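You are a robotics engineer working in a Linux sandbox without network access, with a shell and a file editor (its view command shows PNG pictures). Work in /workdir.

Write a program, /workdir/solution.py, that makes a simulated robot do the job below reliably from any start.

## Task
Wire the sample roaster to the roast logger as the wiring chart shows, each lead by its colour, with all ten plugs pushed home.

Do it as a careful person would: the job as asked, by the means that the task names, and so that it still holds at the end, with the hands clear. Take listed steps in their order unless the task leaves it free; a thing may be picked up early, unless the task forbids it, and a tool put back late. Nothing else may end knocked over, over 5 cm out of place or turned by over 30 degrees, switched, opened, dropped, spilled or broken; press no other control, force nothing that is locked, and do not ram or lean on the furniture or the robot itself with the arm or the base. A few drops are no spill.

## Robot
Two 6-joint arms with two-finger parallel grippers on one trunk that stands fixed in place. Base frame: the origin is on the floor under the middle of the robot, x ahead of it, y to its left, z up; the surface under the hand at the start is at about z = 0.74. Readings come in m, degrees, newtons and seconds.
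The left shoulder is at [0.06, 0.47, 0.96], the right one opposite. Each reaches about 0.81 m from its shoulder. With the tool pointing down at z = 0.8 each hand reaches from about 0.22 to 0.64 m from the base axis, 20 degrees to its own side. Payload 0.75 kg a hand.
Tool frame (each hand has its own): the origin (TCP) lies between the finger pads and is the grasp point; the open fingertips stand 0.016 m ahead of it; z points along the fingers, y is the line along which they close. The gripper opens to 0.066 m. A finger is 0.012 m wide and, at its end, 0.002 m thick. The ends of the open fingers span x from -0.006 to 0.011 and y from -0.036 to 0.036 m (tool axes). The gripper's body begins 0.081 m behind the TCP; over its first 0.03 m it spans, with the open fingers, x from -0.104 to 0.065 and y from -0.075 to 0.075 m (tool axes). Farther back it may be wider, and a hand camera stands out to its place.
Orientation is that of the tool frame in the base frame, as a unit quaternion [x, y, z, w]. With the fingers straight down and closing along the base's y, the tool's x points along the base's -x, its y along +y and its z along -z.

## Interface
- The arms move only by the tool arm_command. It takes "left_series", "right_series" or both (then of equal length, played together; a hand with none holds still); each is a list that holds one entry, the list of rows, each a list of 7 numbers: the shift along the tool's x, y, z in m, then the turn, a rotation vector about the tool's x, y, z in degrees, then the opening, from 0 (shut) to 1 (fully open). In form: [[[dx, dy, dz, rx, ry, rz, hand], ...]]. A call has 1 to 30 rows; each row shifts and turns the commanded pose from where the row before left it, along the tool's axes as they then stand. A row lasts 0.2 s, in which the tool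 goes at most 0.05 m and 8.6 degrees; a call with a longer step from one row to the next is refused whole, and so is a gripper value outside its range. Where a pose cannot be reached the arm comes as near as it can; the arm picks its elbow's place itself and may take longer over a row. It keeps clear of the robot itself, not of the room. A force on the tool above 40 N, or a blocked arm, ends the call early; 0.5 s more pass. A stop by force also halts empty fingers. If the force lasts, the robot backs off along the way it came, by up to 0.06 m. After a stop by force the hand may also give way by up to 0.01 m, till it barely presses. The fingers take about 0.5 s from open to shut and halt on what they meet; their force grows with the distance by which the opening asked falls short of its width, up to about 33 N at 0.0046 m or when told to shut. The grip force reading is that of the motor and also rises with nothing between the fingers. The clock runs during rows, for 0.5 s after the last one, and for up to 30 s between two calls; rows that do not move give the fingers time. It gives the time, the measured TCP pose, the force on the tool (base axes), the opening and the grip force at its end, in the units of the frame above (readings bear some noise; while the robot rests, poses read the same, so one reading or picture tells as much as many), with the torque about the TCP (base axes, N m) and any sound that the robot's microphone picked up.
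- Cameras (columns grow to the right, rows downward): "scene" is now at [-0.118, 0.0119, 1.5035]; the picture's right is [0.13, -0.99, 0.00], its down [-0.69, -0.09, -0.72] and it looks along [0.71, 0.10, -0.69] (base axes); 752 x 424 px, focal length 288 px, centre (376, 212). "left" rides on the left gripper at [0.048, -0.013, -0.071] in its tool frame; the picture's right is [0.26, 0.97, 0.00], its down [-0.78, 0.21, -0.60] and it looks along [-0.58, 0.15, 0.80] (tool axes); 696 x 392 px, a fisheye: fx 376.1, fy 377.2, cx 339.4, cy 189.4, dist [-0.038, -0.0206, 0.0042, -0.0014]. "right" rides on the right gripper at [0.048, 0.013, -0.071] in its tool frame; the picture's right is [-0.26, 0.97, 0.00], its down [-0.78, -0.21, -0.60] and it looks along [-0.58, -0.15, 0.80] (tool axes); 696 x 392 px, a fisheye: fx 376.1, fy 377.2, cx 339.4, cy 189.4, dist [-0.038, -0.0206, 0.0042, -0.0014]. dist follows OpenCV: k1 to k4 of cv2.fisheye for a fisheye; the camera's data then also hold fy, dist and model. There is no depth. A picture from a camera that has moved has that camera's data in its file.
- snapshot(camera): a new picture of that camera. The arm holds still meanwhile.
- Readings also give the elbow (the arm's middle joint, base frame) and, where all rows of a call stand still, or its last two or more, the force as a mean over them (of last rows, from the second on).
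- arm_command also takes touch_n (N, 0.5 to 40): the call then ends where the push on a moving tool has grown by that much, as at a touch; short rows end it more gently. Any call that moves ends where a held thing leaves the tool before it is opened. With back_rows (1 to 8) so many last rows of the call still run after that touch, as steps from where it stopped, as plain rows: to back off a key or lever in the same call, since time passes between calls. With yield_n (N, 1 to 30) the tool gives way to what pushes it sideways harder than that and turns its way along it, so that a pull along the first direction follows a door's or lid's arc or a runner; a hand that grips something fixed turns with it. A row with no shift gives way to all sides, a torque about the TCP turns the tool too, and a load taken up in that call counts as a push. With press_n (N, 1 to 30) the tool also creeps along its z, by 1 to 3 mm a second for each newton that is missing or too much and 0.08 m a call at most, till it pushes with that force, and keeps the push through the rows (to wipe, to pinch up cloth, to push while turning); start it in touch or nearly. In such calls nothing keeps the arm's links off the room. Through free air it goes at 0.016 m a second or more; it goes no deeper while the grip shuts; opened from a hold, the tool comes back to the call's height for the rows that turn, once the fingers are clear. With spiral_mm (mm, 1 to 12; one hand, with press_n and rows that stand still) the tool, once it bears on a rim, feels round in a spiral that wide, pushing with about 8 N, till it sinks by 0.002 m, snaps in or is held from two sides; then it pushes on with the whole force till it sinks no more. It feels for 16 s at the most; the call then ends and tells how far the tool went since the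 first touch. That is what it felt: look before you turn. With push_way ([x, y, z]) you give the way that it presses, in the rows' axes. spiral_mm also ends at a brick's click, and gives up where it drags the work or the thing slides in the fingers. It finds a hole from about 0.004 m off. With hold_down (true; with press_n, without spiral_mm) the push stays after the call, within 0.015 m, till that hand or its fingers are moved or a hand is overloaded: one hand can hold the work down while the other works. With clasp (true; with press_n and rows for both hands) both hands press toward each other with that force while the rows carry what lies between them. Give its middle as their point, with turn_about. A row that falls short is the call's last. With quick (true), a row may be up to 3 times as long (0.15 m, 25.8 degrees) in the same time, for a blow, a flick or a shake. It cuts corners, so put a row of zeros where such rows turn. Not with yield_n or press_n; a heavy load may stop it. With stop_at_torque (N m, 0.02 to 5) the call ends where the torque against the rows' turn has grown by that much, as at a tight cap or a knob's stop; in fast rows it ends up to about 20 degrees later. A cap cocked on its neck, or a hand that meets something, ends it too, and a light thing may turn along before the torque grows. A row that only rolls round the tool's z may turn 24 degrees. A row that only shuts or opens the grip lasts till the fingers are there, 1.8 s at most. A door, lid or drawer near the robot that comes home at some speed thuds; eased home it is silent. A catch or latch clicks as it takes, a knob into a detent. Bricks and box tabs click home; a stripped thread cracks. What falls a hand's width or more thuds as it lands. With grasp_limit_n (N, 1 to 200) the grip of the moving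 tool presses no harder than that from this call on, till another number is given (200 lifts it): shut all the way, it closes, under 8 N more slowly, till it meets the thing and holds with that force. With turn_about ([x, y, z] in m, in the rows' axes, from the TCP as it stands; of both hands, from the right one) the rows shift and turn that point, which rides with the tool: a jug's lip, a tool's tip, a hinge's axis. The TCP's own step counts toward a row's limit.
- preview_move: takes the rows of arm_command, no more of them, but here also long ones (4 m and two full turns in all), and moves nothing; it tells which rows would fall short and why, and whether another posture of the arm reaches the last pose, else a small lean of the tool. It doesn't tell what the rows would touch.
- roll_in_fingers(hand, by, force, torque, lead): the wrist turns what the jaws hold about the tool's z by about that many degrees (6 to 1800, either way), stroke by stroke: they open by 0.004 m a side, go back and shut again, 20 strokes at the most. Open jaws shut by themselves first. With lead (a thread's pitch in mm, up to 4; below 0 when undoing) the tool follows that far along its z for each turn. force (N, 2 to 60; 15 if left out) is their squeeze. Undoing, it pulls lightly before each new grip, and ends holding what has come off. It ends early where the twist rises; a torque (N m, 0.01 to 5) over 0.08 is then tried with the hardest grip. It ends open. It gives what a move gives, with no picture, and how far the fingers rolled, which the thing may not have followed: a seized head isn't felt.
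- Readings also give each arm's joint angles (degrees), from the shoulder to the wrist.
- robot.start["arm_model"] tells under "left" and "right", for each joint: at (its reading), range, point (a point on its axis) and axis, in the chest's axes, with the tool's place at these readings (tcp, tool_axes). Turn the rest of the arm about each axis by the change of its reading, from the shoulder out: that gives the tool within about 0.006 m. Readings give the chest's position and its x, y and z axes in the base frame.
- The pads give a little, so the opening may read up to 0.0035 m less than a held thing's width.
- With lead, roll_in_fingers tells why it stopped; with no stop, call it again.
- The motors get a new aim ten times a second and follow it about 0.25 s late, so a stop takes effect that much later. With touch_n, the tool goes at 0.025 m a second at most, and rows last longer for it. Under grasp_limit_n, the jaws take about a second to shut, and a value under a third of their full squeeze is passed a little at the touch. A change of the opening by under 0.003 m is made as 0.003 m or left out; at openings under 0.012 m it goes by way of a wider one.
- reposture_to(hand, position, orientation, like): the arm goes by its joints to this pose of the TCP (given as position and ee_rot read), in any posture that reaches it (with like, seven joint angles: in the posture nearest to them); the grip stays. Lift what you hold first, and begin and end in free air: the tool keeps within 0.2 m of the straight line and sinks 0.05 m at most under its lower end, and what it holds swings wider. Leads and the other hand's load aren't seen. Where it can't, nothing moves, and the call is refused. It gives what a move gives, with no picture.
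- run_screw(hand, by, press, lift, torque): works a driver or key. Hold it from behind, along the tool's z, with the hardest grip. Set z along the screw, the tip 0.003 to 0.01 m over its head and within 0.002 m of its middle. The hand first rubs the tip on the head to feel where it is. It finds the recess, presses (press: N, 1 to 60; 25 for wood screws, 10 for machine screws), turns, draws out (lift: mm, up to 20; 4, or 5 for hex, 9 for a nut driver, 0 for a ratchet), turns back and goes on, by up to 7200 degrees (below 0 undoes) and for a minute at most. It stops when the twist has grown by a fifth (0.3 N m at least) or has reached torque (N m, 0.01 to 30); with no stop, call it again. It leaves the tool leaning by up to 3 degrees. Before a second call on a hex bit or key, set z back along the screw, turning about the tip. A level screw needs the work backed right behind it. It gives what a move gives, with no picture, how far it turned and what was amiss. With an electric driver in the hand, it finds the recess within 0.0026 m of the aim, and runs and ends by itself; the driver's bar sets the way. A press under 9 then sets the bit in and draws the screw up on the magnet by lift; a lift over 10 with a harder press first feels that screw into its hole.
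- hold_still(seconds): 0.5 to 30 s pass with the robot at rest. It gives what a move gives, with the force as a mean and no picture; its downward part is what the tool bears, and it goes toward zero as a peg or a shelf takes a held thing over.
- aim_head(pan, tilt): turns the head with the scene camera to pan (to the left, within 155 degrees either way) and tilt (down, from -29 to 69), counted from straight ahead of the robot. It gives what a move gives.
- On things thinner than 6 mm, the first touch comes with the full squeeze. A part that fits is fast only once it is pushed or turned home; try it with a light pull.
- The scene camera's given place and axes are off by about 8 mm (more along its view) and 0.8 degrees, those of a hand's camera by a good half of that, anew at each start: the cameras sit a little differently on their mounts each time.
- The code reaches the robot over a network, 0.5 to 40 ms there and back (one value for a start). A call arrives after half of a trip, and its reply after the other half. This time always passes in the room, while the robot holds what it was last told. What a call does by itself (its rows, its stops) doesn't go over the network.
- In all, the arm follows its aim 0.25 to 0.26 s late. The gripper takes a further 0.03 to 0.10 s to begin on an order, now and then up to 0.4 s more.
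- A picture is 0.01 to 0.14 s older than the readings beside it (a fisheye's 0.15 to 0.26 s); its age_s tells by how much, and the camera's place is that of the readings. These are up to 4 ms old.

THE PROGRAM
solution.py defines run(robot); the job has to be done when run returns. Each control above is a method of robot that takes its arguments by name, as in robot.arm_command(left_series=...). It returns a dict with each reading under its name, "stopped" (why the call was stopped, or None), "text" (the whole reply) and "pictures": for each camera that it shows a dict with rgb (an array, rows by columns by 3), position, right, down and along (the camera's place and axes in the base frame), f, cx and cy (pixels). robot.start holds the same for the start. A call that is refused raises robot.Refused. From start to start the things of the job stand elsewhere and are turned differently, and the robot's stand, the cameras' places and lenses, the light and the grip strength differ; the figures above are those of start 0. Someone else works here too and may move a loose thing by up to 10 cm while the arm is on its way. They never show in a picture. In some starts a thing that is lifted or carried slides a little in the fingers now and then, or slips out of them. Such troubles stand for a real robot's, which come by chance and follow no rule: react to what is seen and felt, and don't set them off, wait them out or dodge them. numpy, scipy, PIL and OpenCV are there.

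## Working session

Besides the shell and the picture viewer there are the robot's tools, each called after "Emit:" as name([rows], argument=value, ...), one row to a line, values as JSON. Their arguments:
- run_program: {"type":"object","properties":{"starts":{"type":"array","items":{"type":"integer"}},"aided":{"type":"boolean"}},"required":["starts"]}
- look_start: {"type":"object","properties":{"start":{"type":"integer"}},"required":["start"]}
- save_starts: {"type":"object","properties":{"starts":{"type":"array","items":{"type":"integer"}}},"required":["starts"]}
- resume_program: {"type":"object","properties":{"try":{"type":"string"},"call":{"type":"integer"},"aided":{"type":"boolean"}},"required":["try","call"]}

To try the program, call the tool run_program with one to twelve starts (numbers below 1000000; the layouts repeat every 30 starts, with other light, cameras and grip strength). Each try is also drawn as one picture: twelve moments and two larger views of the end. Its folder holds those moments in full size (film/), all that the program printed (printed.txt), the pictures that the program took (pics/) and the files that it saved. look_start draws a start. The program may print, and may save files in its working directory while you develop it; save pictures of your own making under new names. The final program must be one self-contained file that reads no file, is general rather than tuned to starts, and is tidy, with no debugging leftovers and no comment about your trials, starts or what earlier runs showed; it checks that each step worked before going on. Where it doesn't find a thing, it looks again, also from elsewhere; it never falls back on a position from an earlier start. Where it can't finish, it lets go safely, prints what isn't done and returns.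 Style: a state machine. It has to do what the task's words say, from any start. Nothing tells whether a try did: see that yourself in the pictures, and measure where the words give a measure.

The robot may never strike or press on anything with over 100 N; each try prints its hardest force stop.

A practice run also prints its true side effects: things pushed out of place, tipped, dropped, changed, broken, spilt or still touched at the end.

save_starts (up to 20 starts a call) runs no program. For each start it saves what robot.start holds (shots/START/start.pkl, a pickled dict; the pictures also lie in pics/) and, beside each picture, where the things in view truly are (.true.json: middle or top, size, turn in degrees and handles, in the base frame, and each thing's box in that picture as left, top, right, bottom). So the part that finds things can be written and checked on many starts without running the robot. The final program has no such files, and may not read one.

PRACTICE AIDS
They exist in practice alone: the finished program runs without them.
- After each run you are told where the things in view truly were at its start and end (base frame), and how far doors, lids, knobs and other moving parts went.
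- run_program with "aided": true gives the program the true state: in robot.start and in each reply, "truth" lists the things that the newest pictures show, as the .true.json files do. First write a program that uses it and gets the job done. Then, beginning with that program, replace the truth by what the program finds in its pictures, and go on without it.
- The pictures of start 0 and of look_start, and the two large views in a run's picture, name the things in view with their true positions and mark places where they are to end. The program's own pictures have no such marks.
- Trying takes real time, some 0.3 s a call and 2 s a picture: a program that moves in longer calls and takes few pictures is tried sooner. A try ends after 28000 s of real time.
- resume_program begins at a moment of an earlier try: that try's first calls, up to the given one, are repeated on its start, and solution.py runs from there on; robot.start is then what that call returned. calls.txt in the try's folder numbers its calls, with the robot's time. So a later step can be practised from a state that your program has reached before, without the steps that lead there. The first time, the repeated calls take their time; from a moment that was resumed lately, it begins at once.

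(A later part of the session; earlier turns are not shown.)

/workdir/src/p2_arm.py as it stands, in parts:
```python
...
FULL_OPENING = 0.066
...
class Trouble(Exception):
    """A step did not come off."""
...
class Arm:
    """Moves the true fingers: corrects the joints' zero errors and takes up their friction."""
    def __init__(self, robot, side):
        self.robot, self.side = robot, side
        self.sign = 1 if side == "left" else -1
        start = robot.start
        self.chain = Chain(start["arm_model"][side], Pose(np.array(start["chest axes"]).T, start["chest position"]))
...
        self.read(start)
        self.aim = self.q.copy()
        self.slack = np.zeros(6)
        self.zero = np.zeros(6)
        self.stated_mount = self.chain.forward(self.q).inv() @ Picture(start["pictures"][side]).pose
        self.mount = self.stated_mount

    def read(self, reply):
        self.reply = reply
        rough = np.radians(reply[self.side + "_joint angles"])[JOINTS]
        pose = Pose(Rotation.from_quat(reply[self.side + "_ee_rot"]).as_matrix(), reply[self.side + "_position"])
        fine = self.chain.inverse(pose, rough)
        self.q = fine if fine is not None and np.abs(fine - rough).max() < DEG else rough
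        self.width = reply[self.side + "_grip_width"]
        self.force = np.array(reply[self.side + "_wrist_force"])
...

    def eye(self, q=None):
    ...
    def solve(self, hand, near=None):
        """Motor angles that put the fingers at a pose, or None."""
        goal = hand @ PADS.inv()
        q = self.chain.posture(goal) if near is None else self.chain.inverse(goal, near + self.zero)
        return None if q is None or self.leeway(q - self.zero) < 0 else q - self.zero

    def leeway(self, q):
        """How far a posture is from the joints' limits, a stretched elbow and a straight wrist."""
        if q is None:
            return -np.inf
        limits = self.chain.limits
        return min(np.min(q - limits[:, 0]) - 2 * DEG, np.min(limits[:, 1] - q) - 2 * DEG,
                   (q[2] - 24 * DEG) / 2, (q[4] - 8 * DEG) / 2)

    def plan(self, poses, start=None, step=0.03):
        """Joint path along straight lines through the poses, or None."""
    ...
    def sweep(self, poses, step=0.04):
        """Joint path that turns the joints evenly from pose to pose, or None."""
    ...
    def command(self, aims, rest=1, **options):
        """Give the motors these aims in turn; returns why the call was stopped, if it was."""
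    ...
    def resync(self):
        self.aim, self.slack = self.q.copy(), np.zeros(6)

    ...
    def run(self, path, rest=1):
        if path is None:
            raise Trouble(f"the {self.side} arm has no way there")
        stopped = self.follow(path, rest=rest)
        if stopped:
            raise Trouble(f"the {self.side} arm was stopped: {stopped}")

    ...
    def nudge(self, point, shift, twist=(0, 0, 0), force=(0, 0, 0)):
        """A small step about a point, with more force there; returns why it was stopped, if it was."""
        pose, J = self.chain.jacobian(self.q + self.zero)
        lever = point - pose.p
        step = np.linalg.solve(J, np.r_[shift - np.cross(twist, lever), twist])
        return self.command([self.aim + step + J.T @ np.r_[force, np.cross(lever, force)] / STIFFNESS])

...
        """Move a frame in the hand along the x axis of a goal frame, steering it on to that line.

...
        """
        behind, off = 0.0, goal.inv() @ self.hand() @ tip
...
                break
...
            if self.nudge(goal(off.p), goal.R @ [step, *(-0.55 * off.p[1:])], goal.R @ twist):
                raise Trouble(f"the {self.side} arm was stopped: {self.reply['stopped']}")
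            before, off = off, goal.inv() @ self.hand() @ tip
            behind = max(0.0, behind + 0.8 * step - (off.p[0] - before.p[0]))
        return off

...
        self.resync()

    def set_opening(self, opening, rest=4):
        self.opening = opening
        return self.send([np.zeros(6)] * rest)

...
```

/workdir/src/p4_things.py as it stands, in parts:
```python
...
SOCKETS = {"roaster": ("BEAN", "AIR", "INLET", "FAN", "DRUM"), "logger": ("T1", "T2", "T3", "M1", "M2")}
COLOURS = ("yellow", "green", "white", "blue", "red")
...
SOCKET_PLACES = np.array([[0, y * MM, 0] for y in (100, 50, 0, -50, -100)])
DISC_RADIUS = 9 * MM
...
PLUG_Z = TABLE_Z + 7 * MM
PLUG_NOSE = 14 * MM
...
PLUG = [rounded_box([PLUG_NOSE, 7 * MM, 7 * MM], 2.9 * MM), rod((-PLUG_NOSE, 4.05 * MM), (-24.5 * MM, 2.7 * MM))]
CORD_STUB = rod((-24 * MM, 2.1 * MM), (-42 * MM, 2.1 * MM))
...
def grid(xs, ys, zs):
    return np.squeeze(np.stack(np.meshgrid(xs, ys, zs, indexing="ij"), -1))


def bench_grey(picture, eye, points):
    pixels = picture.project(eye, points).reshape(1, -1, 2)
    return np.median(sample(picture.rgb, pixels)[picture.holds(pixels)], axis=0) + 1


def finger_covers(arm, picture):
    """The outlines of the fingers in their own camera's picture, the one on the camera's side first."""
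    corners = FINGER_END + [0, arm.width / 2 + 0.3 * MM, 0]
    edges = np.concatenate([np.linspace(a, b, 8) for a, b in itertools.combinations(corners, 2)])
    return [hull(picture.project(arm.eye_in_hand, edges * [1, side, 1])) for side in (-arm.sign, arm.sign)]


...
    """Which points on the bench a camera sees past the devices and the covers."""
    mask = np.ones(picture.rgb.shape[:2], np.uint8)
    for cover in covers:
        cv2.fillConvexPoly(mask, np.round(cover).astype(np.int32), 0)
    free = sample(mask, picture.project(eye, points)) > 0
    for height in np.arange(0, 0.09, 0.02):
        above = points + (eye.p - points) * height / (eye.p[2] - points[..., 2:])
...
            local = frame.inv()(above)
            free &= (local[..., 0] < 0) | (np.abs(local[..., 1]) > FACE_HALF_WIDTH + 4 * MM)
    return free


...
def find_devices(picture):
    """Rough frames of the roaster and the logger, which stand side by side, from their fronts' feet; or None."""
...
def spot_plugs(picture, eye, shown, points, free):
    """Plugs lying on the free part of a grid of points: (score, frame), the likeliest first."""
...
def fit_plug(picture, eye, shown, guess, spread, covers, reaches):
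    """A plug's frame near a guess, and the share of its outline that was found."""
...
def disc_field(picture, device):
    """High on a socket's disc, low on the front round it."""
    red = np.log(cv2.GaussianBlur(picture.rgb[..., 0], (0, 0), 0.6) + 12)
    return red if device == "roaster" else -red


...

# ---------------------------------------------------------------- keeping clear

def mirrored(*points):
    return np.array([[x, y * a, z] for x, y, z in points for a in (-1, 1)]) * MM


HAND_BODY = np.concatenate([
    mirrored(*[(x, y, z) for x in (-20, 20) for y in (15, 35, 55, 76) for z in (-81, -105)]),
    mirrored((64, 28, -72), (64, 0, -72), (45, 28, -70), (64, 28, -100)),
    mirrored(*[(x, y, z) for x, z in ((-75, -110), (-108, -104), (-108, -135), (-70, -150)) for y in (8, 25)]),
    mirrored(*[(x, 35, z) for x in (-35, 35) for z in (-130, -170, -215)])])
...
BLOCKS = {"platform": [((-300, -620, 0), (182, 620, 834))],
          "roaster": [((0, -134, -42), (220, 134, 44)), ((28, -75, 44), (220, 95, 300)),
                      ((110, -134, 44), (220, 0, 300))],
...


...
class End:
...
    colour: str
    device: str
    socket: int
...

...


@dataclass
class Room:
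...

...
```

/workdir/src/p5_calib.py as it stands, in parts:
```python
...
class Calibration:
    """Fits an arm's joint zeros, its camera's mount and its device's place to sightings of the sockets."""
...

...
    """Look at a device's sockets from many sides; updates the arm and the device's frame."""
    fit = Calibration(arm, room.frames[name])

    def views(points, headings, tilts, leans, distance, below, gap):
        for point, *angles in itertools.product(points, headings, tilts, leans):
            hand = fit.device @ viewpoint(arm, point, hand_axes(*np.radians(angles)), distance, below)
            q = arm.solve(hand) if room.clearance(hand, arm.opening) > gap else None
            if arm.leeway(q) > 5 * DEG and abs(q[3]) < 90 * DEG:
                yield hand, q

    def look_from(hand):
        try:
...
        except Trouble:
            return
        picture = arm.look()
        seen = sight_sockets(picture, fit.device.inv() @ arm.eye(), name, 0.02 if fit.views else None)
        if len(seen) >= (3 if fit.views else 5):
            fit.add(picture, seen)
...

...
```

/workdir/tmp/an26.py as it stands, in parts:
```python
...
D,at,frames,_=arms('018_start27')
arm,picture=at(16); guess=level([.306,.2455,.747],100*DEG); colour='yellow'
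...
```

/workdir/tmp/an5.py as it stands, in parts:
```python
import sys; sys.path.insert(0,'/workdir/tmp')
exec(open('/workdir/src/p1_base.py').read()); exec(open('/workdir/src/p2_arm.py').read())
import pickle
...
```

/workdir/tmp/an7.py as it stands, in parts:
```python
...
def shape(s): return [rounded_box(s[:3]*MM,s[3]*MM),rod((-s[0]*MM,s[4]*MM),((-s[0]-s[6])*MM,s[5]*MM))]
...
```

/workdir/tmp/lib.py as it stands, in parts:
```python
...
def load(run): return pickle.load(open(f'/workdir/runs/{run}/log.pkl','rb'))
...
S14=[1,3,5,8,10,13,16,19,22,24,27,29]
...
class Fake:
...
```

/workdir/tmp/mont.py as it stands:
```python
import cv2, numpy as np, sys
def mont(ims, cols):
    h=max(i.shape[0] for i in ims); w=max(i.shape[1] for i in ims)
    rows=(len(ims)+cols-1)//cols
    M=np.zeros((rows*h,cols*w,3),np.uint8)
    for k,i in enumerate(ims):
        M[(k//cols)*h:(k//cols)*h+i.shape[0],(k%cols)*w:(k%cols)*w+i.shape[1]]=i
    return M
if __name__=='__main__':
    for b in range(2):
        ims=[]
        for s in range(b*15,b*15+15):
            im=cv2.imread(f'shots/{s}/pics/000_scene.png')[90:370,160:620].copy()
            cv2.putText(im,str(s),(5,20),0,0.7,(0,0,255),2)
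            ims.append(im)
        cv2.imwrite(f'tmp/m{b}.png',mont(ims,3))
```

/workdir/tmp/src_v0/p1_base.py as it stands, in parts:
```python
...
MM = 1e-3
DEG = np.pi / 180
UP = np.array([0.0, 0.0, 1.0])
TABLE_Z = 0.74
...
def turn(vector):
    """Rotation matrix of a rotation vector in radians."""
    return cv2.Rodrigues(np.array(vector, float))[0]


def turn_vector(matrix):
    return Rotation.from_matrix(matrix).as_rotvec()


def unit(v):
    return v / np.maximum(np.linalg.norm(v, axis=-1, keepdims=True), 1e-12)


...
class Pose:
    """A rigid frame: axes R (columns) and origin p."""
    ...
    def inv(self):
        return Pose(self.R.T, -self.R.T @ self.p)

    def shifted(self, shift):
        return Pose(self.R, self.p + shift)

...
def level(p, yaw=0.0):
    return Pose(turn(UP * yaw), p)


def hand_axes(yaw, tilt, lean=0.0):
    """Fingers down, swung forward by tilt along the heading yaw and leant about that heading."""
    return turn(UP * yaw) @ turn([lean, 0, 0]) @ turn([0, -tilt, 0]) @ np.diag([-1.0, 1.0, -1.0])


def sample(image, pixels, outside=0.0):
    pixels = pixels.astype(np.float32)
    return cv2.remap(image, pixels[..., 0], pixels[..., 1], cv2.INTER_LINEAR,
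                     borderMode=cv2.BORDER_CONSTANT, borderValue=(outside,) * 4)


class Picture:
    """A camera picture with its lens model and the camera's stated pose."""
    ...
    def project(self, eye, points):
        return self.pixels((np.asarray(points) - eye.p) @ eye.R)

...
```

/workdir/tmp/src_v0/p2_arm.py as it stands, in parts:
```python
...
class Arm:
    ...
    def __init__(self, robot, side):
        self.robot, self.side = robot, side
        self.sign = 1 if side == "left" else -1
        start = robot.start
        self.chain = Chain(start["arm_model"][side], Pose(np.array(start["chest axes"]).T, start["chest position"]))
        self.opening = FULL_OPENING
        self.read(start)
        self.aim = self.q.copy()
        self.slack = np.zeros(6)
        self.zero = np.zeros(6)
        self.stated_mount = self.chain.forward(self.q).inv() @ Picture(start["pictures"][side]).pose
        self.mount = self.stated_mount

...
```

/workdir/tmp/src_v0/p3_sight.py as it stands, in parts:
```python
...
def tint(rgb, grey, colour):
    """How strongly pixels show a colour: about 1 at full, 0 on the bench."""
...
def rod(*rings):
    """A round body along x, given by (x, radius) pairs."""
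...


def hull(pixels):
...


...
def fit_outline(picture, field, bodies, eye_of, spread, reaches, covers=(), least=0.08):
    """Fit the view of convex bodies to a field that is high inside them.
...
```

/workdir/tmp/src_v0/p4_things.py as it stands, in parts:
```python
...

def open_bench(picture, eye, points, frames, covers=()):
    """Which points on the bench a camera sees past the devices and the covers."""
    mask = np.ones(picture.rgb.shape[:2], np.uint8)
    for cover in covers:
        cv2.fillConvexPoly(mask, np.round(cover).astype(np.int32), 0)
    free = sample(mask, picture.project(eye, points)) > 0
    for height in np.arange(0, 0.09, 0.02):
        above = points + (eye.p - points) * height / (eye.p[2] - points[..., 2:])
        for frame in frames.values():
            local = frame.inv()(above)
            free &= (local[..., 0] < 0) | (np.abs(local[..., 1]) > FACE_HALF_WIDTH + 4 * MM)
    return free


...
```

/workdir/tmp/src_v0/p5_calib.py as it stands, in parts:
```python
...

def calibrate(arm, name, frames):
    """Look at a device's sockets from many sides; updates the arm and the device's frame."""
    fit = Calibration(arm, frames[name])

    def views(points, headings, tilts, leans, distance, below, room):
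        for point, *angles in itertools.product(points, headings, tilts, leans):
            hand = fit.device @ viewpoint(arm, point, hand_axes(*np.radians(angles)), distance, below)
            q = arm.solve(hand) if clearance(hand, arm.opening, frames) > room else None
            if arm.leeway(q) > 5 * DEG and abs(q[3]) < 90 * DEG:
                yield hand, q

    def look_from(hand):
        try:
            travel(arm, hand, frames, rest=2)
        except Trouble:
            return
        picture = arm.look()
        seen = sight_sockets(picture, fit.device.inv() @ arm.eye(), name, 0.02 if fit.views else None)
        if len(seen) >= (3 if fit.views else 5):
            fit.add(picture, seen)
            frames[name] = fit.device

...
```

```bash
cd /workdir && cp -r src tmp/src_v0 && python3 - <<'EOF'
import re
p='src/p4_things.py'; s=open(p).read()
i=s.index('# ---------------------------------------------------------------- keeping clear')
s=s[:i]+'''# ---------------------------------------------------------------- keeping clear

def mirrored(*points):
    return np.array([[x, y * a, z] for x, y, z in points for a in (-1, 1)]) * MM


HAND_BODY = np.concatenate([
    mirrored(*[(x, y, z) for x in (-20, 20) for y in (15, 35, 55, 76) for z in (-81, -105)]),
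    mirrored((64, 28, -72), (64, 0, -72), (45, 28, -70), (64, 28, -100)),
    mirrored(*[(x, y, z) for x, z in ((-75, -110), (-108, -104), (-108, -135), (-70, -150)) for y in (8, 25)]),
    mirrored(*[(x, 35, z) for x in (-35, 35) for z in (-130, -170, -215)])])
FINGER_BULK = mirrored(*[(side * np.interp(-z, (-16, 5, 28, 50), (6, 10, 15, 20)),
                          np.interp(-z, (-16, 5, 28, 50), (2, 11, 20, 27)), z)
                         for z in (16, 6, -5, -16, -28, -39, -50, -70) for side in (-1, 0, 1)])
HELD_BULK = np.array([[28, 0, 0], [14, 7, 0], [14, -7, 0], [0, 0, -7], [-24, 0, 0]]) * MM
BLOCKS = {"platform": [((-300, -620, 0), (182, 620, 834))],
          "roaster": [((0, -134, -42), (220, 134, 44)), ((28, -75, 44), (220, 95, 300)),
                      ((110, -134, 44), (220, 0, 300))],
          "logger": [((0, -134, -42), (115, 134, 44)), ((115, -165, -42), (220, 165, 330))],
          "plug": [((-42, -8, -8), (0, 8, 8))]}


@dataclass(eq=False)
class End:
    """One end of a lead and the socket that it belongs in."""
    colour: str
    device: str
    socket: int
    seated: bool = False
    tries: int = 0

    def __str__(self):
        return f"the {self.colour} plug for {SOCKETS[self.device][self.socket]}"


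@dataclass
class Room:
    """Where the devices stand and which plugs stick out of them."""
    frames: dict
    ends: list = field(default_factory=list)

    @property
    def middle(self):
        return np.mean([frame.p for frame in self.frames.values()], 0)

    def socket(self, end):
        return self.frames[end.device] @ Pose(p=SOCKET_PLACES[end.socket])

    def clearance(self, hand, opening, held=None):
        """The least distance from a hand and its plug to the devices, the seated plugs and the robot's platform."""
        fingers = FINGER_BULK + np.sign(FINGER_BULK) * [0, max(opening, PLUG_WIDTH) / 2, 0]
        points = hand(np.concatenate([HAND_BODY, fingers] + ([] if held is None else [held(HELD_BULK)])))
        least = points[:len(HAND_BODY), 2].min() - TABLE_Z
        plugs = [("plug", self.socket(end)) for end in self.ends if end.seated]
        for name, frame in [("platform", Pose()), *self.frames.items(), *plugs]:
            local = frame.inv()(points)
            for low, high in np.array(BLOCKS[name]) * MM:
                outside = np.maximum(low - local, local - high)
                gaps = np.linalg.norm(np.maximum(outside, 0), axis=1) + np.minimum(outside.max(1), 0)
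                least = min(least, gaps.min())
        return least


def travel(arm, goal, room, rest=1, step=0.04):
    """Bring the hand to a pose through free air, by way of higher places where it has to."""
    def clearance(hand):
        return room.clearance(hand, arm.opening, arm.held)

    here = arm.hand()
    keep = min(20 * MM, clearance(here) - 3 * MM, clearance(goal) - 3 * MM)
    floor = min(here.p[2], goal.p[2], TABLE_Z + 0.1) - 8 * MM
    for rise in (0, 0.03, 0.06, 0.12):
        lifted = [Pose(pose.R, [pose.p[0] + (0.36 - pose.p[0]) * 3 * rise, pose.p[1], pose.p[2] + rise])
                  for pose in (here, goal)]
        for poses in ([goal],) if rise == 0 else ([lifted[1], goal], [lifted[0], goal], [*lifted, goal]):
            path = arm.sweep(poses, step)
            if path and all(hand.p[2] > floor and clearance(hand) > keep for hand in map(arm.hand, path)):
                return arm.run(path, rest)
    raise Trouble(f"the {arm.side} arm has no clear way")
'''
s=s.replace("PLUG_NOSE = 14 * MM\n","PLUG_NOSE = 14 * MM\nPLUG_WIDTH = 14 * MM\n")
s=s.replace('''def open_bench(picture, eye, points, frames, covers=()):''','''def open_bench(picture, eye, points, room, covers=()):''').replace("        for frame in frames.values():\n            local = frame.inv()(above)","        for frame in room.frames.values():\n            local = frame.inv()(above)")
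open(p,'w').write(s)

p='src/p5_calib.py'; s=open(p).read()
s=s.replace("def calibrate(arm, name, frames):","def calibrate(arm, name, room):").replace("Calibration(arm, frames[name])","Calibration(arm, room.frames[name])")
s=s.replace("distance, below, room):","distance, below, gap):").replace("clearance(hand, arm.opening, frames) > room","room.clearance(hand, arm.opening) > gap")
s=s.replace("travel(arm, hand, frames, rest=2)","travel(arm, hand, room, rest=2)").replace("            frames[name] = fit.device","            room.frames[name] = fit.device")
open(p,'w').write(s)

p='src/p2_arm.py'; s=open(p).read()
s=s.replace("        self.opening = FULL_OPENING\n        self.read(start)","        self.opening, self.held, self.snapped = FULL_OPENING, None, False\n        self.read(start)")
s=s.replace('''        self.force = np.array(reply[self.side + "_wrist_force"])
''','''        self.force = np.array(reply[self.side + "_wrist_force"])
        self.snapped |= "snap" in reply["text"].partition("heard:")[2]
''')
i=s.index('    def creep('); j=s.index('    def set_opening')
s=s[:i]+'''    def creep(self, goal, tip, end, step, touch, lag=2.5 * MM):
        """Move a frame in the hand along the x axis of a goal frame, steering it on to that line.

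        Even steps one way keep the joints sliding, which holds the line best. Ends at x = end or where,
        beyond x = touch, the hand falls behind; returns the tip's frame in the goal's.
        """
        behind, off = 0.0, goal.inv() @ self.hand() @ tip
        for _ in range(int(1.3 * (end - off.p[0]) / step) + 6):
            if off.p[0] > end - 0.4 * step or behind > (lag if off.p[0] > touch else 3 * lag):
                break
            twist = turn_vector(off.R) * -0.4 * (off.p[0] < min(end - 2 * step, touch) - 3 * step)
            if self.nudge(goal(off.p), goal.R @ [step, *(-0.55 * off.p[1:])], goal.R @ twist):
                raise Trouble(f"the {self.side} arm was stopped: {self.reply['stopped']}")
            before, off = off, goal.inv() @ self.hand() @ tip
            behind = max(0.0, behind + 0.8 * step - (off.p[0] - before.p[0]))
        return off

    def relax(self):
        """Take the push off the fingers."""
        self.command([self.q], rest=2)
        self.resync()

'''+s[j:]
open(p,'w').write(s)
EOF
cat > src/p6_plugs.py <<'EOF'
# ---------------------------------------------------------------- finding plugs

def survey_bench(picture, eye, room, colours):
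    """The loose plugs that the scene camera shows: {colour: [(score, frame), ...]}."""
    middle = room.middle
    points = grid(np.arange(0.19, middle[0] + 0.08, 2 * MM), middle[1] + np.arange(-0.56, 0.56, 2 * MM),
                  PLUG_Z + 3 * MM)
    free = open_bench(picture, eye, points, room)
    inner = (np.abs(points[..., 1] - middle[1]) < 0.3) & (points[..., 0] > 0.25)
    grey = bench_grey(picture, eye, points[free & inner][::9])
    plain = np.abs(np.log((sample(picture.rgb, picture.project(eye, points)) + 1) / grey)).max(-1) < 0.3
    free &= cv2.blur(plain.astype(np.float32), (35, 35)) > 0.2
    return {colour: [item for item in spot_plugs(picture, eye, tint(picture.rgb, grey, colour), points,
                                                 free & ~behind_seated(eye, points, room, colour))
                     if item[0] > 0.2] for colour in colours}


def behind_seated(eye, points, room, colour):
    """Which points on the bench a seated plug of this colour hides."""
    hidden = np.zeros(points.shape[:2], bool)
    for end in room.ends:
        if end.seated and end.colour == colour:
            for x in (-10 * MM, -30 * MM):
                ray = unit(room.socket(end)([x, 0, 0]) - eye.p)
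                hidden |= np.linalg.norm(np.cross(points - eye.p, ray), axis=-1) < 15 * MM
    return hidden


def sight_plug(arm, picture, colour, guess, room, radius):
    """The frame of a plug on the bench within a radius of a guess, from a hand camera; or None."""
    eye, covers, steps = arm.eye(), finger_covers(arm, picture), np.arange(-0.13, 0.13, 1.5 * MM)
    points = grid(guess.p[0] + steps, guess.p[1] + steps, PLUG_Z + 3 * MM)
    free = open_bench(picture, eye, points, room, covers) & ~behind_seated(eye, points, room, colour)
    if free.sum() < 500:
        return None
    if radius > 10 * MM:
        arm.grey = bench_grey(picture, eye, points[free][::5])
    shown = tint(picture.rgb, arm.grey, colour)
    spots = [frame for _, frame in spot_plugs(picture, eye, shown, points, free)[:3]] if radius > 10 * MM else [guess]
    best = (0.6, None)
    for spot in spots:
        plug, share = fit_plug(picture, eye, shown, spot, (6, 6, 1.2, 5, 4, 12), covers, (10, 6, 3, 2, 2))
        if share > best[0] and np.linalg.norm(plug.p - guess.p) < radius:
            best = (share, plug)
    return best[1]


def squared(held):
    """A plug's frame in the hand with its sides flat on the pads."""
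    return Pose(hand_axes(0, np.arctan2(held.R[2, 0], -held.R[0, 0])).T, held.p * [1, 0, 1])


def sight_held(arm, picture, colour):
    """The held plug's frame in the hand's, near where it was or where it may have slid to; or None."""
    shown, covers, best = tint(picture.rgb, arm.grey, colour), finger_covers(arm, picture)[:1], (0.55, None)
    for pitch, along, down in itertools.product((0, -18, 18), (0, -6, 6), (0, 4)):
        guess = squared(arm.held) @ Pose(turn([0, pitch * DEG, 0]), [along * MM, 0, -down * MM])
        held, share = fit_plug(picture, arm.eye_in_hand, shown, guess, (3, 0.7, 3, 2, 8, 1.5), covers,
                               (14, 8, 4, 2, 2))
        if share > best[0]:
            best = (share, held)
        if share > 0.85:
            break
    return best[1]


def sight_front(arm, picture, device, frame, plugs):
    """A device's frame, set right by the sockets that show past the fingers and past plugs; or None."""
    eye, body = frame.inv() @ arm.eye(), np.concatenate([PLUG[0] * 1.05, rod((28 * MM, 2.5 * MM))])
    covers = finger_covers(arm, picture) + [hull(picture.project(arm.eye(), plug(body))) for plug in plugs]
    discs = [rod((0, DISC_RADIUS)) + place for place in SOCKET_PLACES]
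    x, share = fit_outline(picture, disc_field(picture, device), discs, lambda x: eye.shifted(-x),
                           np.full(3, 2 * MM), (12, 6, 3, 2), covers)
    return frame @ Pose(p=x) if share > 0.4 else None


# ---------------------------------------------------------------- ways to hold a plug

PICK_OPENING = 25 * MM
ALONG_FINGERS = Pose(turn([0, -np.pi / 2, 0]))


def grip_pose(plug, tilt, lean):
    """The hand on a lying plug with its fingertips down at the bench."""
    axes = hand_axes(plug.yaw, tilt, lean)
    tips = np.array([[x, y, 16 * MM] for x in (-5.2 * MM, 5.2 * MM) for y in (-10 * MM, 10 * MM)]) @ axes.T
    across = turn(UP * plug.yaw) @ turn([lean, 0, 0])
    hand = Pose(axes, plug.p + across @ [3 * MM, 0, -4 * MM] - axes[:, 2] * 16 * MM)
    floor = plug.p[2] - PLUG_WIDTH / 2
    return hand.shifted(across[:, 2] * max(0, floor - hand.p[2] - tips[:, 2].min()) / across[2, 2])


def backed(hand, distance):
    return hand.shifted(-hand.R[:, 2] * distance)


def push_line(arm, room, end, held):
    """The socket's frame, rolled about the pin so that the arm can push a plug in well; or None."""
    best = (np.inf, None)
    for roll in (0, -8, 8, -16, 16, -24, 24):
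        line = room.socket(end) @ Pose(turn([roll * DEG, 0, 0]))
        hands = [line @ Pose(p=[x, 0, 0]) @ held.inv() for x in (-PLUG_NOSE, -0.07)]
        postures = [arm.solve(hand) for hand in hands]
        if min(map(arm.leeway, postures)) > DEG and room.clearance(hands[0], 0) > 2 * MM:
            shoulder, wrist = max(q[1] for q in postures) / DEG, min(q[4] for q in postures) / DEG
            cost = 0.3 * abs(roll) + max(0, 32 - wrist) + max(0, shoulder - 60)
            if cost < best[0]:
                best = (cost, line)
    return best[1]


def choose_grip(arm, plug, room, end=None):
    """(cost, tilt, lean) of an arm's best way to take a lying plug, for a socket if one is given; or None."""
    options = sorted((abs(tilt - 32) + abs(lean), tilt * DEG, lean * DEG)
                     for tilt in (44, 38, 32, 26, 20, 14, 7, 0, -12, -24) for lean in range(-30, 31, 6))
    fits = {}
    for cost, tilt, lean in options:
        hand = grip_pose(plug, tilt, lean)
        if all(room.clearance(pose, PICK_OPENING) > 6 * MM for pose in (hand, backed(hand, 0.04))):
            q = arm.solve(hand)
            if arm.leeway(q) > 3 * DEG and arm.plan([backed(hand, 0.04)], q):
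                if end and tilt not in fits:
                    fits[tilt] = push_line(arm, room, end, grip_pose(plug, tilt, 0).inv() @ level(plug.p, plug.yaw))
                if not end or fits[tilt]:
                    return cost, tilt, lean
    return None
EOF
cat > tmp/an40.py <<'EOF'
from lib import *
import time,collections
cnt=collections.Counter()
for s in range(30):
    st=pickle.load(open(f'/workdir/shots/{s}/start.pkl','rb')); T=json.load(open(glob.glob(f'/workdir/shots/{s}/pics/*scene.true.json')[0]))['things']
    class R: start=st
    A={'roaster':Arm(R,'left'),'logger':Arm(R,'right')}
    p=Picture(st['pictures']['scene']); dev=find_devices(p)
    if dev is None: print(s,'no dev'); continue
    room=Room(dev); out=[]
    for k,(c,j) in enumerate(zip(COLOURS,(1,2,0,4,3))):
        P=sorted([t for t in T if t['name']==c+' plug'],key=lambda t:-t['centre'][1])
        if len(P)<2: out.append(c[0]+'?'); continue
        for t,name,i,sg in ((P[0],'roaster',k,1),(P[1],'logger',j,-1)):
            g=choose_grip(A[name],level(t['centre'],(t['yaw']+90*sg)*DEG),room,End(c,name,i))
            out.append('%s:%s'%(c[0],'NONE(%.2f %.2f)'%tuple(t['centre'][:2]) if g is None else '' if g[0]==0 else '%d/%d'%(round(g[1]/DEG),round(g[2]/DEG))))
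            cnt[None if g is None else round(g[0])]+=1
    print(s,(dev['roaster'].p[:2]*1000).round(),(dev['logger'].p[:2]*1000).round(),*out)
print(cnt)
EOF
cd tmp && time python3 an40.py
```

```text
0 [564. 308.] [564. -19.] y: y:26/0 g:32/-18 g:26/0 w: w:NONE(0.30 -0.22) b: b:32/-12 r: r:14/12
1 [486. 104.] [ 495. -214.] y: y: g: g: w: w: b: b:32/-18 r:32/-12 r:26/18
2 [537. 194.] [ 543. -115.] y: y:32/-12 g:32/-18 g:26/12 w: w:32/12 b:20/12 b:20/-12 r: r:
3 [546. 269.] [549. -49.] y: y: g: g:26/12 w:32/-6 w: b: b:32/-18 r: r:
4 [534. 260.] [534. -55.] y: y: g: g: w: w: b:32/18 b:32/-6 r:32/-18 r:
5 [522. 215.] [528. -97.] y: y: g: g: w: w: b:32/6 b: r:20/0 r:20/6
6 [546. 197.] [ 546. -115.] y: y:32/-6 g:32/-24 g: w: w: b:20/12 b:32/-6 r:26/-6 r:
7 [552. 293.] [ 546. -109.] y: y:20/-12 g:32/-12 g:26/12 w: w: b:32/18 b: r:26/-18 r:32/6
8 [567. 191.] [570. -85.] y: y: g: g:26/0 w:32/-6 w: b: b: r: r:
9 [522. 209.] [ 522. -100.] y: y: g:32/-12 g: w: w: b: b: r:26/-18 r:
10 [564. 302.] [567. -19.] y: y: g: g: w:32/-12 w:NONE(0.42 -0.29) b:32/18 b:26/-6 r: r:
11 [555. 290.] [564. -28.] y: y: g:32/-12 g: w: w:NONE(0.31 -0.17) b: b: r: r:20/0
12 [525. 182.] [ 525. -124.] y:32/12 y: g:NONE(0.51 0.29) g:14/0 w: w: b:32/12 b: r:20/-6 r:
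13 [537. 197.] [ 543. -118.] y: y: g:NONE(0.55 0.43) g:26/0 w:32/-6 w: b: b:20/-6 r: r:
14 [534. 305.] [546. -10.] y: y: g:NONE(0.46 0.42) g: w: w:NONE(0.47 -0.08) b: b:26/0 r: r:
15 [525. 131.] [ 540. -181.] y: y: g:NONE(0.54 0.35) g:20/6 w:32/-18 w:26/6 b: b:32/-18 r: r:
16 [528. 188.] [ 531. -121.] y: y: g:32/-12 g: w: w:32/18 b:32/18 b:32/-6 r: r:
17 [534. 158.] [ 543. -154.] y: y: g:32/-24 g:14/0 w: w: b: b:32/-6 r: r:
18 [528. 194.] [ 540. -115.] y: y: g:NONE(0.53 0.24) g:32/6 w:NONE(0.51 0.33) w: b:32/12 b:32/-12 r: r:
19 [534. 209.] [549. -76.] y: y: g: g:32/12 w: w: b:26/6 b:32/-18 r: r:
20 [531. 197.] [ 534. -115.] y: y: g:32/-18 g: w: w: b:32/12 b: r:26/0 r:
21 [537. 212.] [ 546. -103.] y: y: g:32/-24 g:14/0 w:32/-18 w: b:32/12 b:32/-12 r: r:20/6
22 [528. 236.] [537. -73.] y: y:20/0 g:NONE(0.53 0.47) g:26/18 w: w: b:32/18 b: r: r:
23 [528. 305.] [534.  -7.] y: y:14/0 g:32/-18 g: w: w:NONE(0.45 -0.06) b: b: r: r:
24 [531. 143.] [ 543. -175.] y:32/-6 y: g: g:20/6 w: w:20/6 b: b: r: r:
25 [525.  89.] [ 531. -226.] y: y:32/-6 g: g:32/12 w:32/-18 w:26/12 b: b: r: r:14/24
26 [543. 149.] [ 546. -118.] y: y: g:32/-18 g: w: w:20/6 b: b: r: r:20/6
27 [558. 209.] [ 555. -106.] y: y: g: g: w:32/18 w: b: b: r: r:
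28 [504. 293.] [513. -16.] y: y: g:NONE(0.51 0.41) g:14/18 w:32/-18 w: b: b: r:26/-18 r:26/0
29 [546.  98.] [ 546. -214.] y: y: g:32/-24 g: w: w: b: b: r: r:
Counter({0: 188, 18: 38, 12: 25, 6: 20, None: 13, 24: 13, 30: 1, 42: 1, 36: 1})
real	0m11.122s
user	0m10.987s
sys	0m0.140s
```

```bash
cd /workdir/tmp && cat > an41.py <<'EOF'
from lib import *
for s,run in [(0,'018_start0')]+[(s,f'014_start{s}') for s in S14]:
    D=load(run); l=[l for l in D['log'] if l['cam']=='scene'][0]; p=Picture(l['pic']); dev=find_devices(p)
    S=survey_bench(p,p.pose,Room(dev),COLOURS)
    off=np.median([f.p-min([np.array(t['centre']) for t in l['truth'] if t['name']==k+' plug'],key=lambda t:np.linalg.norm(t-f.p)) for k in COLOURS for _,f in S[k][:2]],0); off[2]=0
    dev={k:v.shifted(-off) for k,v in dev.items()}; room=Room(dev)
    A={'roaster':Arm(Fake(D),'left'),'logger':Arm(Fake(D),'right')}
    out=[]
    for name,i in (('logger',0),('roaster',4)):
        o=[]
        for tilt in (26,32,38,44,50):
            held=grip_pose(level([0,0,PLUG_Z]),tilt*DEG,0).inv()@level([0,0,PLUG_Z])
            L=push_line(A[name],room,End('x',name,i),held)
            q=None if L is None else A[name].solve(L@Pose(p=[-0.014,0,0])@held.inv())
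            o.append('-' if q is None else '%d,%d,%d'%tuple(q[[1,2,4]]/DEG))
        out.append(o)
    print(s,(dev['roaster'].p[:2]*1000).round(),(dev['logger'].p[:2]*1000).round(),*out)
EOF
python3 an41.py
```

```text
Traceback (most recent call last):
  File "/workdir/tmp/an41.py", line 3, in <module>
    D=load(run); l=[l for l in D['log'] if l['cam']=='scene'][0]; p=Picture(l['pic']); dev=find_devices(p)
  File "/workdir/tmp/lib.py", line 7, in load
    def load(run): return pickle.load(open(f'/workdir/runs/{run}/log.pkl','rb'))
                                      ~~~~^^^^^^^^^^^^^^^^^^^^^^^^^^^^^^^^^^^^^
FileNotFoundError: [Errno 2] No such file or directory: '/workdir/runs/018_start0/log.pkl'
```

```bash
cd /workdir/tmp && ls ../runs/*/log.pkl | tr '\n' ' '; sed -i "s/\[(0,'018_start0')\]/[(0,'015_start0')]/" an41.py; python3 an41.py
```

```text
../runs/005_start0/log.pkl ../runs/006_start0/log.pkl ../runs/007_start0/log.pkl ../runs/011_start0/log.pkl ../runs/012_start0/log.pkl ../runs/013_start0/log.pkl ../runs/014_start1/log.pkl ../runs/014_start10/log.pkl ../runs/014_start13/log.pkl ../runs/014_start16/log.pkl ../runs/014_start19/log.pkl ../runs/014_start22/log.pkl ../runs/014_start24/log.pkl ../runs/014_start27/log.pkl ../runs/014_start29/log.pkl ../runs/014_start3/log.pkl ../runs/014_start5/log.pkl ../runs/014_start8/log.pkl ../runs/015_start27/log.pkl ../runs/015_start8/log.pkl ../runs/016_start13/log.pkl ../runs/016_start27/log.pkl ../runs/016_start8/log.pkl ../runs/017_start13/log.pkl ../runs/017_start5/log.pkl ../runs/018_start27/log.pkl ../runs/019_start27/log.pkl ../runs/021_start27/log.pkl ../runs/022_start27/log.pkl Traceback (most recent call last):
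  File "/workdir/tmp/an41.py", line 3, in <module>
    D=load(run); l=[l for l in D['log'] if l['cam']=='scene'][0]; p=Picture(l['pic']); dev=find_devices(p)
  File "/workdir/tmp/lib.py", line 7, in load
    def load(run): return pickle.load(open(f'/workdir/runs/{run}/log.pkl','rb'))
                                      ~~~~^^^^^^^^^^^^^^^^^^^^^^^^^^^^^^^^^^^^^
FileNotFoundError: [Errno 2] No such file or directory: '/workdir/runs/015_start0/log.pkl'
```

```bash
cd /workdir/tmp && sed -i "s/\[(0,'015_start0')\]+//" an41.py; python3 an41.py; ls ../runs/018_start0/pics ../runs/013_start0/pics | head -30; grep -h "logger\|roaster" ../runs/01[5-8]*/printed.txt | cut -c1-150 | head -20
```

```text
1 [482.  97.] [ 488. -215.] ['39,86,39', '38,90,35', '38,94,34', '39,97,35', '40,99,38'] ['66,32,74', '56,55,55', '55,59,52', '55,63,50', '55,65,51']
3 [538. 252.] [541. -63.] ['64,37,49', '62,45,42', '60,50,38', '60,54,36', '61,56,37'] ['45,76,48', '40,87,33', '40,91,31', '40,94,31', '41,97,34']
5 [534. 196.] [ 537. -116.] ['56,52,48', '59,48,54', '57,55,49', '57,59,46', '57,63,45'] ['52,61,56', '46,75,41', '45,79,38', '45,82,37', '46,85,38']
8 [538. 195.] [ 541. -132.] ['59,46,58', '57,53,51', '55,59,47', '54,64,44', '55,67,43'] ['52,60,57', '47,74,41', '46,78,38', '46,82,37', '46,84,38']
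10 [539. 301.] [545. -23.] ['-', '-', '66,40,36', '66,43,34', '66,45,35'] ['40,86,42', '38,91,37', '38,95,35', '38,99,34', '37,105,31']
13 [532. 199.] [ 538. -116.] ['56,53,48', '59,49,53', '57,55,49', '56,60,46', '56,63,45'] ['51,62,56', '46,75,41', '45,80,38', '45,83,37', '46,86,38']
16 [535. 196.] [ 535. -120.] ['61,42,60', '59,50,54', '57,56,49', '56,60,46', '56,64,46'] ['52,62,56', '46,75,40', '45,79,37', '45,83,36', '46,86,38']
19 [532. 203.] [ 542. -112.] ['57,50,49', '60,46,54', '58,53,49', '57,58,46', '57,62,45'] ['51,63,56', '46,76,41', '45,80,38', '45,83,37', '46,86,39']
22 [532. 247.] [538. -65.] ['63,41,47', '60,48,41', '59,53,37', '59,56,35', '59,58,36'] ['45,76,49', '40,87,34', '40,91,32', '40,94,32', '41,97,35']
24 [531. 152.] [ 543. -163.] ['52,60,50', '51,66,44', '49,71,40', '49,75,38', '49,78,38'] ['61,43,67', '53,61,49', '52,66,45', '52,69,44', '52,72,44']
27 [542. 194.] [ 539. -121.] ['56,52,48', '60,48,54', '58,54,50', '57,59,47', '57,62,46'] ['53,60,56', '47,73,40', '46,78,37', '46,82,36', '46,85,37']
29 [530.  93.] [ 536. -223.] ['44,77,41', '42,82,36', '42,86,33', '42,90,32', '43,93,34'] ['-', '59,49,48', '58,54,44', '62,48,52', '61,52,51']
../runs/013_start0/pics:
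000_left.json
000_left.png
000_right.json
000_right.png
000_scene.json
000_scene.png

../runs/018_start0/pics:
000_left.json
000_left.png
000_right.json
000_right.png
000_scene.json
000_scene.png
005_scene.json
005_scene.png
007_left.json
007_left.png
010_left.json
010_left.png
012_left.json
012_left.png
014_left.json
014_left.png
017_left.json
017_left.png
019_left.json
019_left.png
022_left.json
roaster [5, 4, 5, 4, 5, 4, 5] rms 0.50 [ 0.01  0.89 -0.66 -2.89  2.06 -2.78] [ 39.58 -13.43 -66.42] [533.92 304.62 782.35] 0.7 19
<run_path>.Trouble: the sockets of the logger were not found
roaster [5, 4, 5, 5, 5, 3, 4] rms 2.15 [-0.12  0.16  0.04  3.21 -2.24  2.37] [ 35.45  -6.56 -61.92] [539.34 185.97 781.87] -0.6 24
logger [5, 3, 3, 3, 5, 3, 2] rms 4.74 [-0.18 -0.85 -0.21  0.73  1.54  2.42] [ 55.96  15.94 -56.54] [ 536.22 -109.39  781.94] 2.4 48
roaster [5, 5, 5, 3, 5, 5, 5] rms 0.27 [-0.    0.45 -0.21  0.02  1.09  5.84] [ 50.16 -15.35 -73.71] [531.88 196.18 782.11] 0.2 18
logger [5, 4, 5, 4, 3, 2, 3] rms 0.39 [ 0.12  0.85 -0.36 -5.88 -1.41  1.44] [ 41.25  15.99 -68.79] [ 549.76 -134.45  781.97] -1.7 35
roaster [5, 5, 5, 3, 5, 5, 5] rms 0.24 [ 0.11  0.35  0.16 -3.53  1.07 -0.81] [ 46.22 -13.05 -70.59] [534.88 206.51 782.11] 1.1 18
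logger [5, 3, 4, 3, 5, 2, 3] rms 0.29 [-0.03  0.76 -0.65 -3.45 -0.8   1.36] [ 45.99  17.55 -72.31] [ 548.07 -127.9   782.1 ] -0.9 33
roaster [5, 4, 5, 5, 4, 5, 3] rms 0.43 [ 0.04  0.75 -0.33 -2.79  1.96 -2.36] [ 39.2  -14.25 -67.73] [531.71 305.02 782.11] 1.3 23
<run_path>.Trouble: the sockets of the logger were not found
roaster [5, 5, 5, 4, 3, 4, 4] rms 0.29 [-0.12  0.07  0.08  3.39 -2.35  2.13] [ 36.54  -7.35 -61.19] [539.1  184.93 781.98] -0.7 18
logger [5, 4, 4, 4, 3, 4, 3] rms 0.32 [-0.    0.49 -0.68 -0.67  4.16  5.45] [ 52.84  16.26 -73.47] [ 527.43 -118.17  782.06] -0.4 33
roaster [5, 4, 4, 5, 3, 4, 4] rms 0.48 [-0.05  0.49 -0.34 -0.87 -0.42  1.42] [ 44.37 -14.28 -76.92] [539.7  198.51 782.06] 0.5 24
logger [5, 5, 4, 5, 3, 4, 4] rms 0.28 [ 0.01 -0.    0.31  0.93 -1.3   3.67] [ 50.26  10.85 -69.57] [ 536.92 -111.16  782.01] 0.5 39
roaster [5, 5, 4, 5, 3, 5, 4] rms 0.30 [532.87 305.11 782.08] 1.0 25
<run_path>.Trouble: the sockets of the logger were not found
roaster [5, 4, 4, 5, 3, 5, 3] rms 0.39 [533.02 197.35 782.07] 0.4 19
logger [5, 4, 4, 4, 4, 4, 3] rms 0.55 [ 550.13 -134.37  782.06] -1.4 34
  roaster [306.   245.49 747.  ] 100 truth [0.302, 0.257, 0.747] 11.0 [ 0. 32.  0.]
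  logger [ 420.   -344.51  747.  ] -80 truth [0.412, -0.339, 0.747] 10.0 [ 0. 32.  0.]
```

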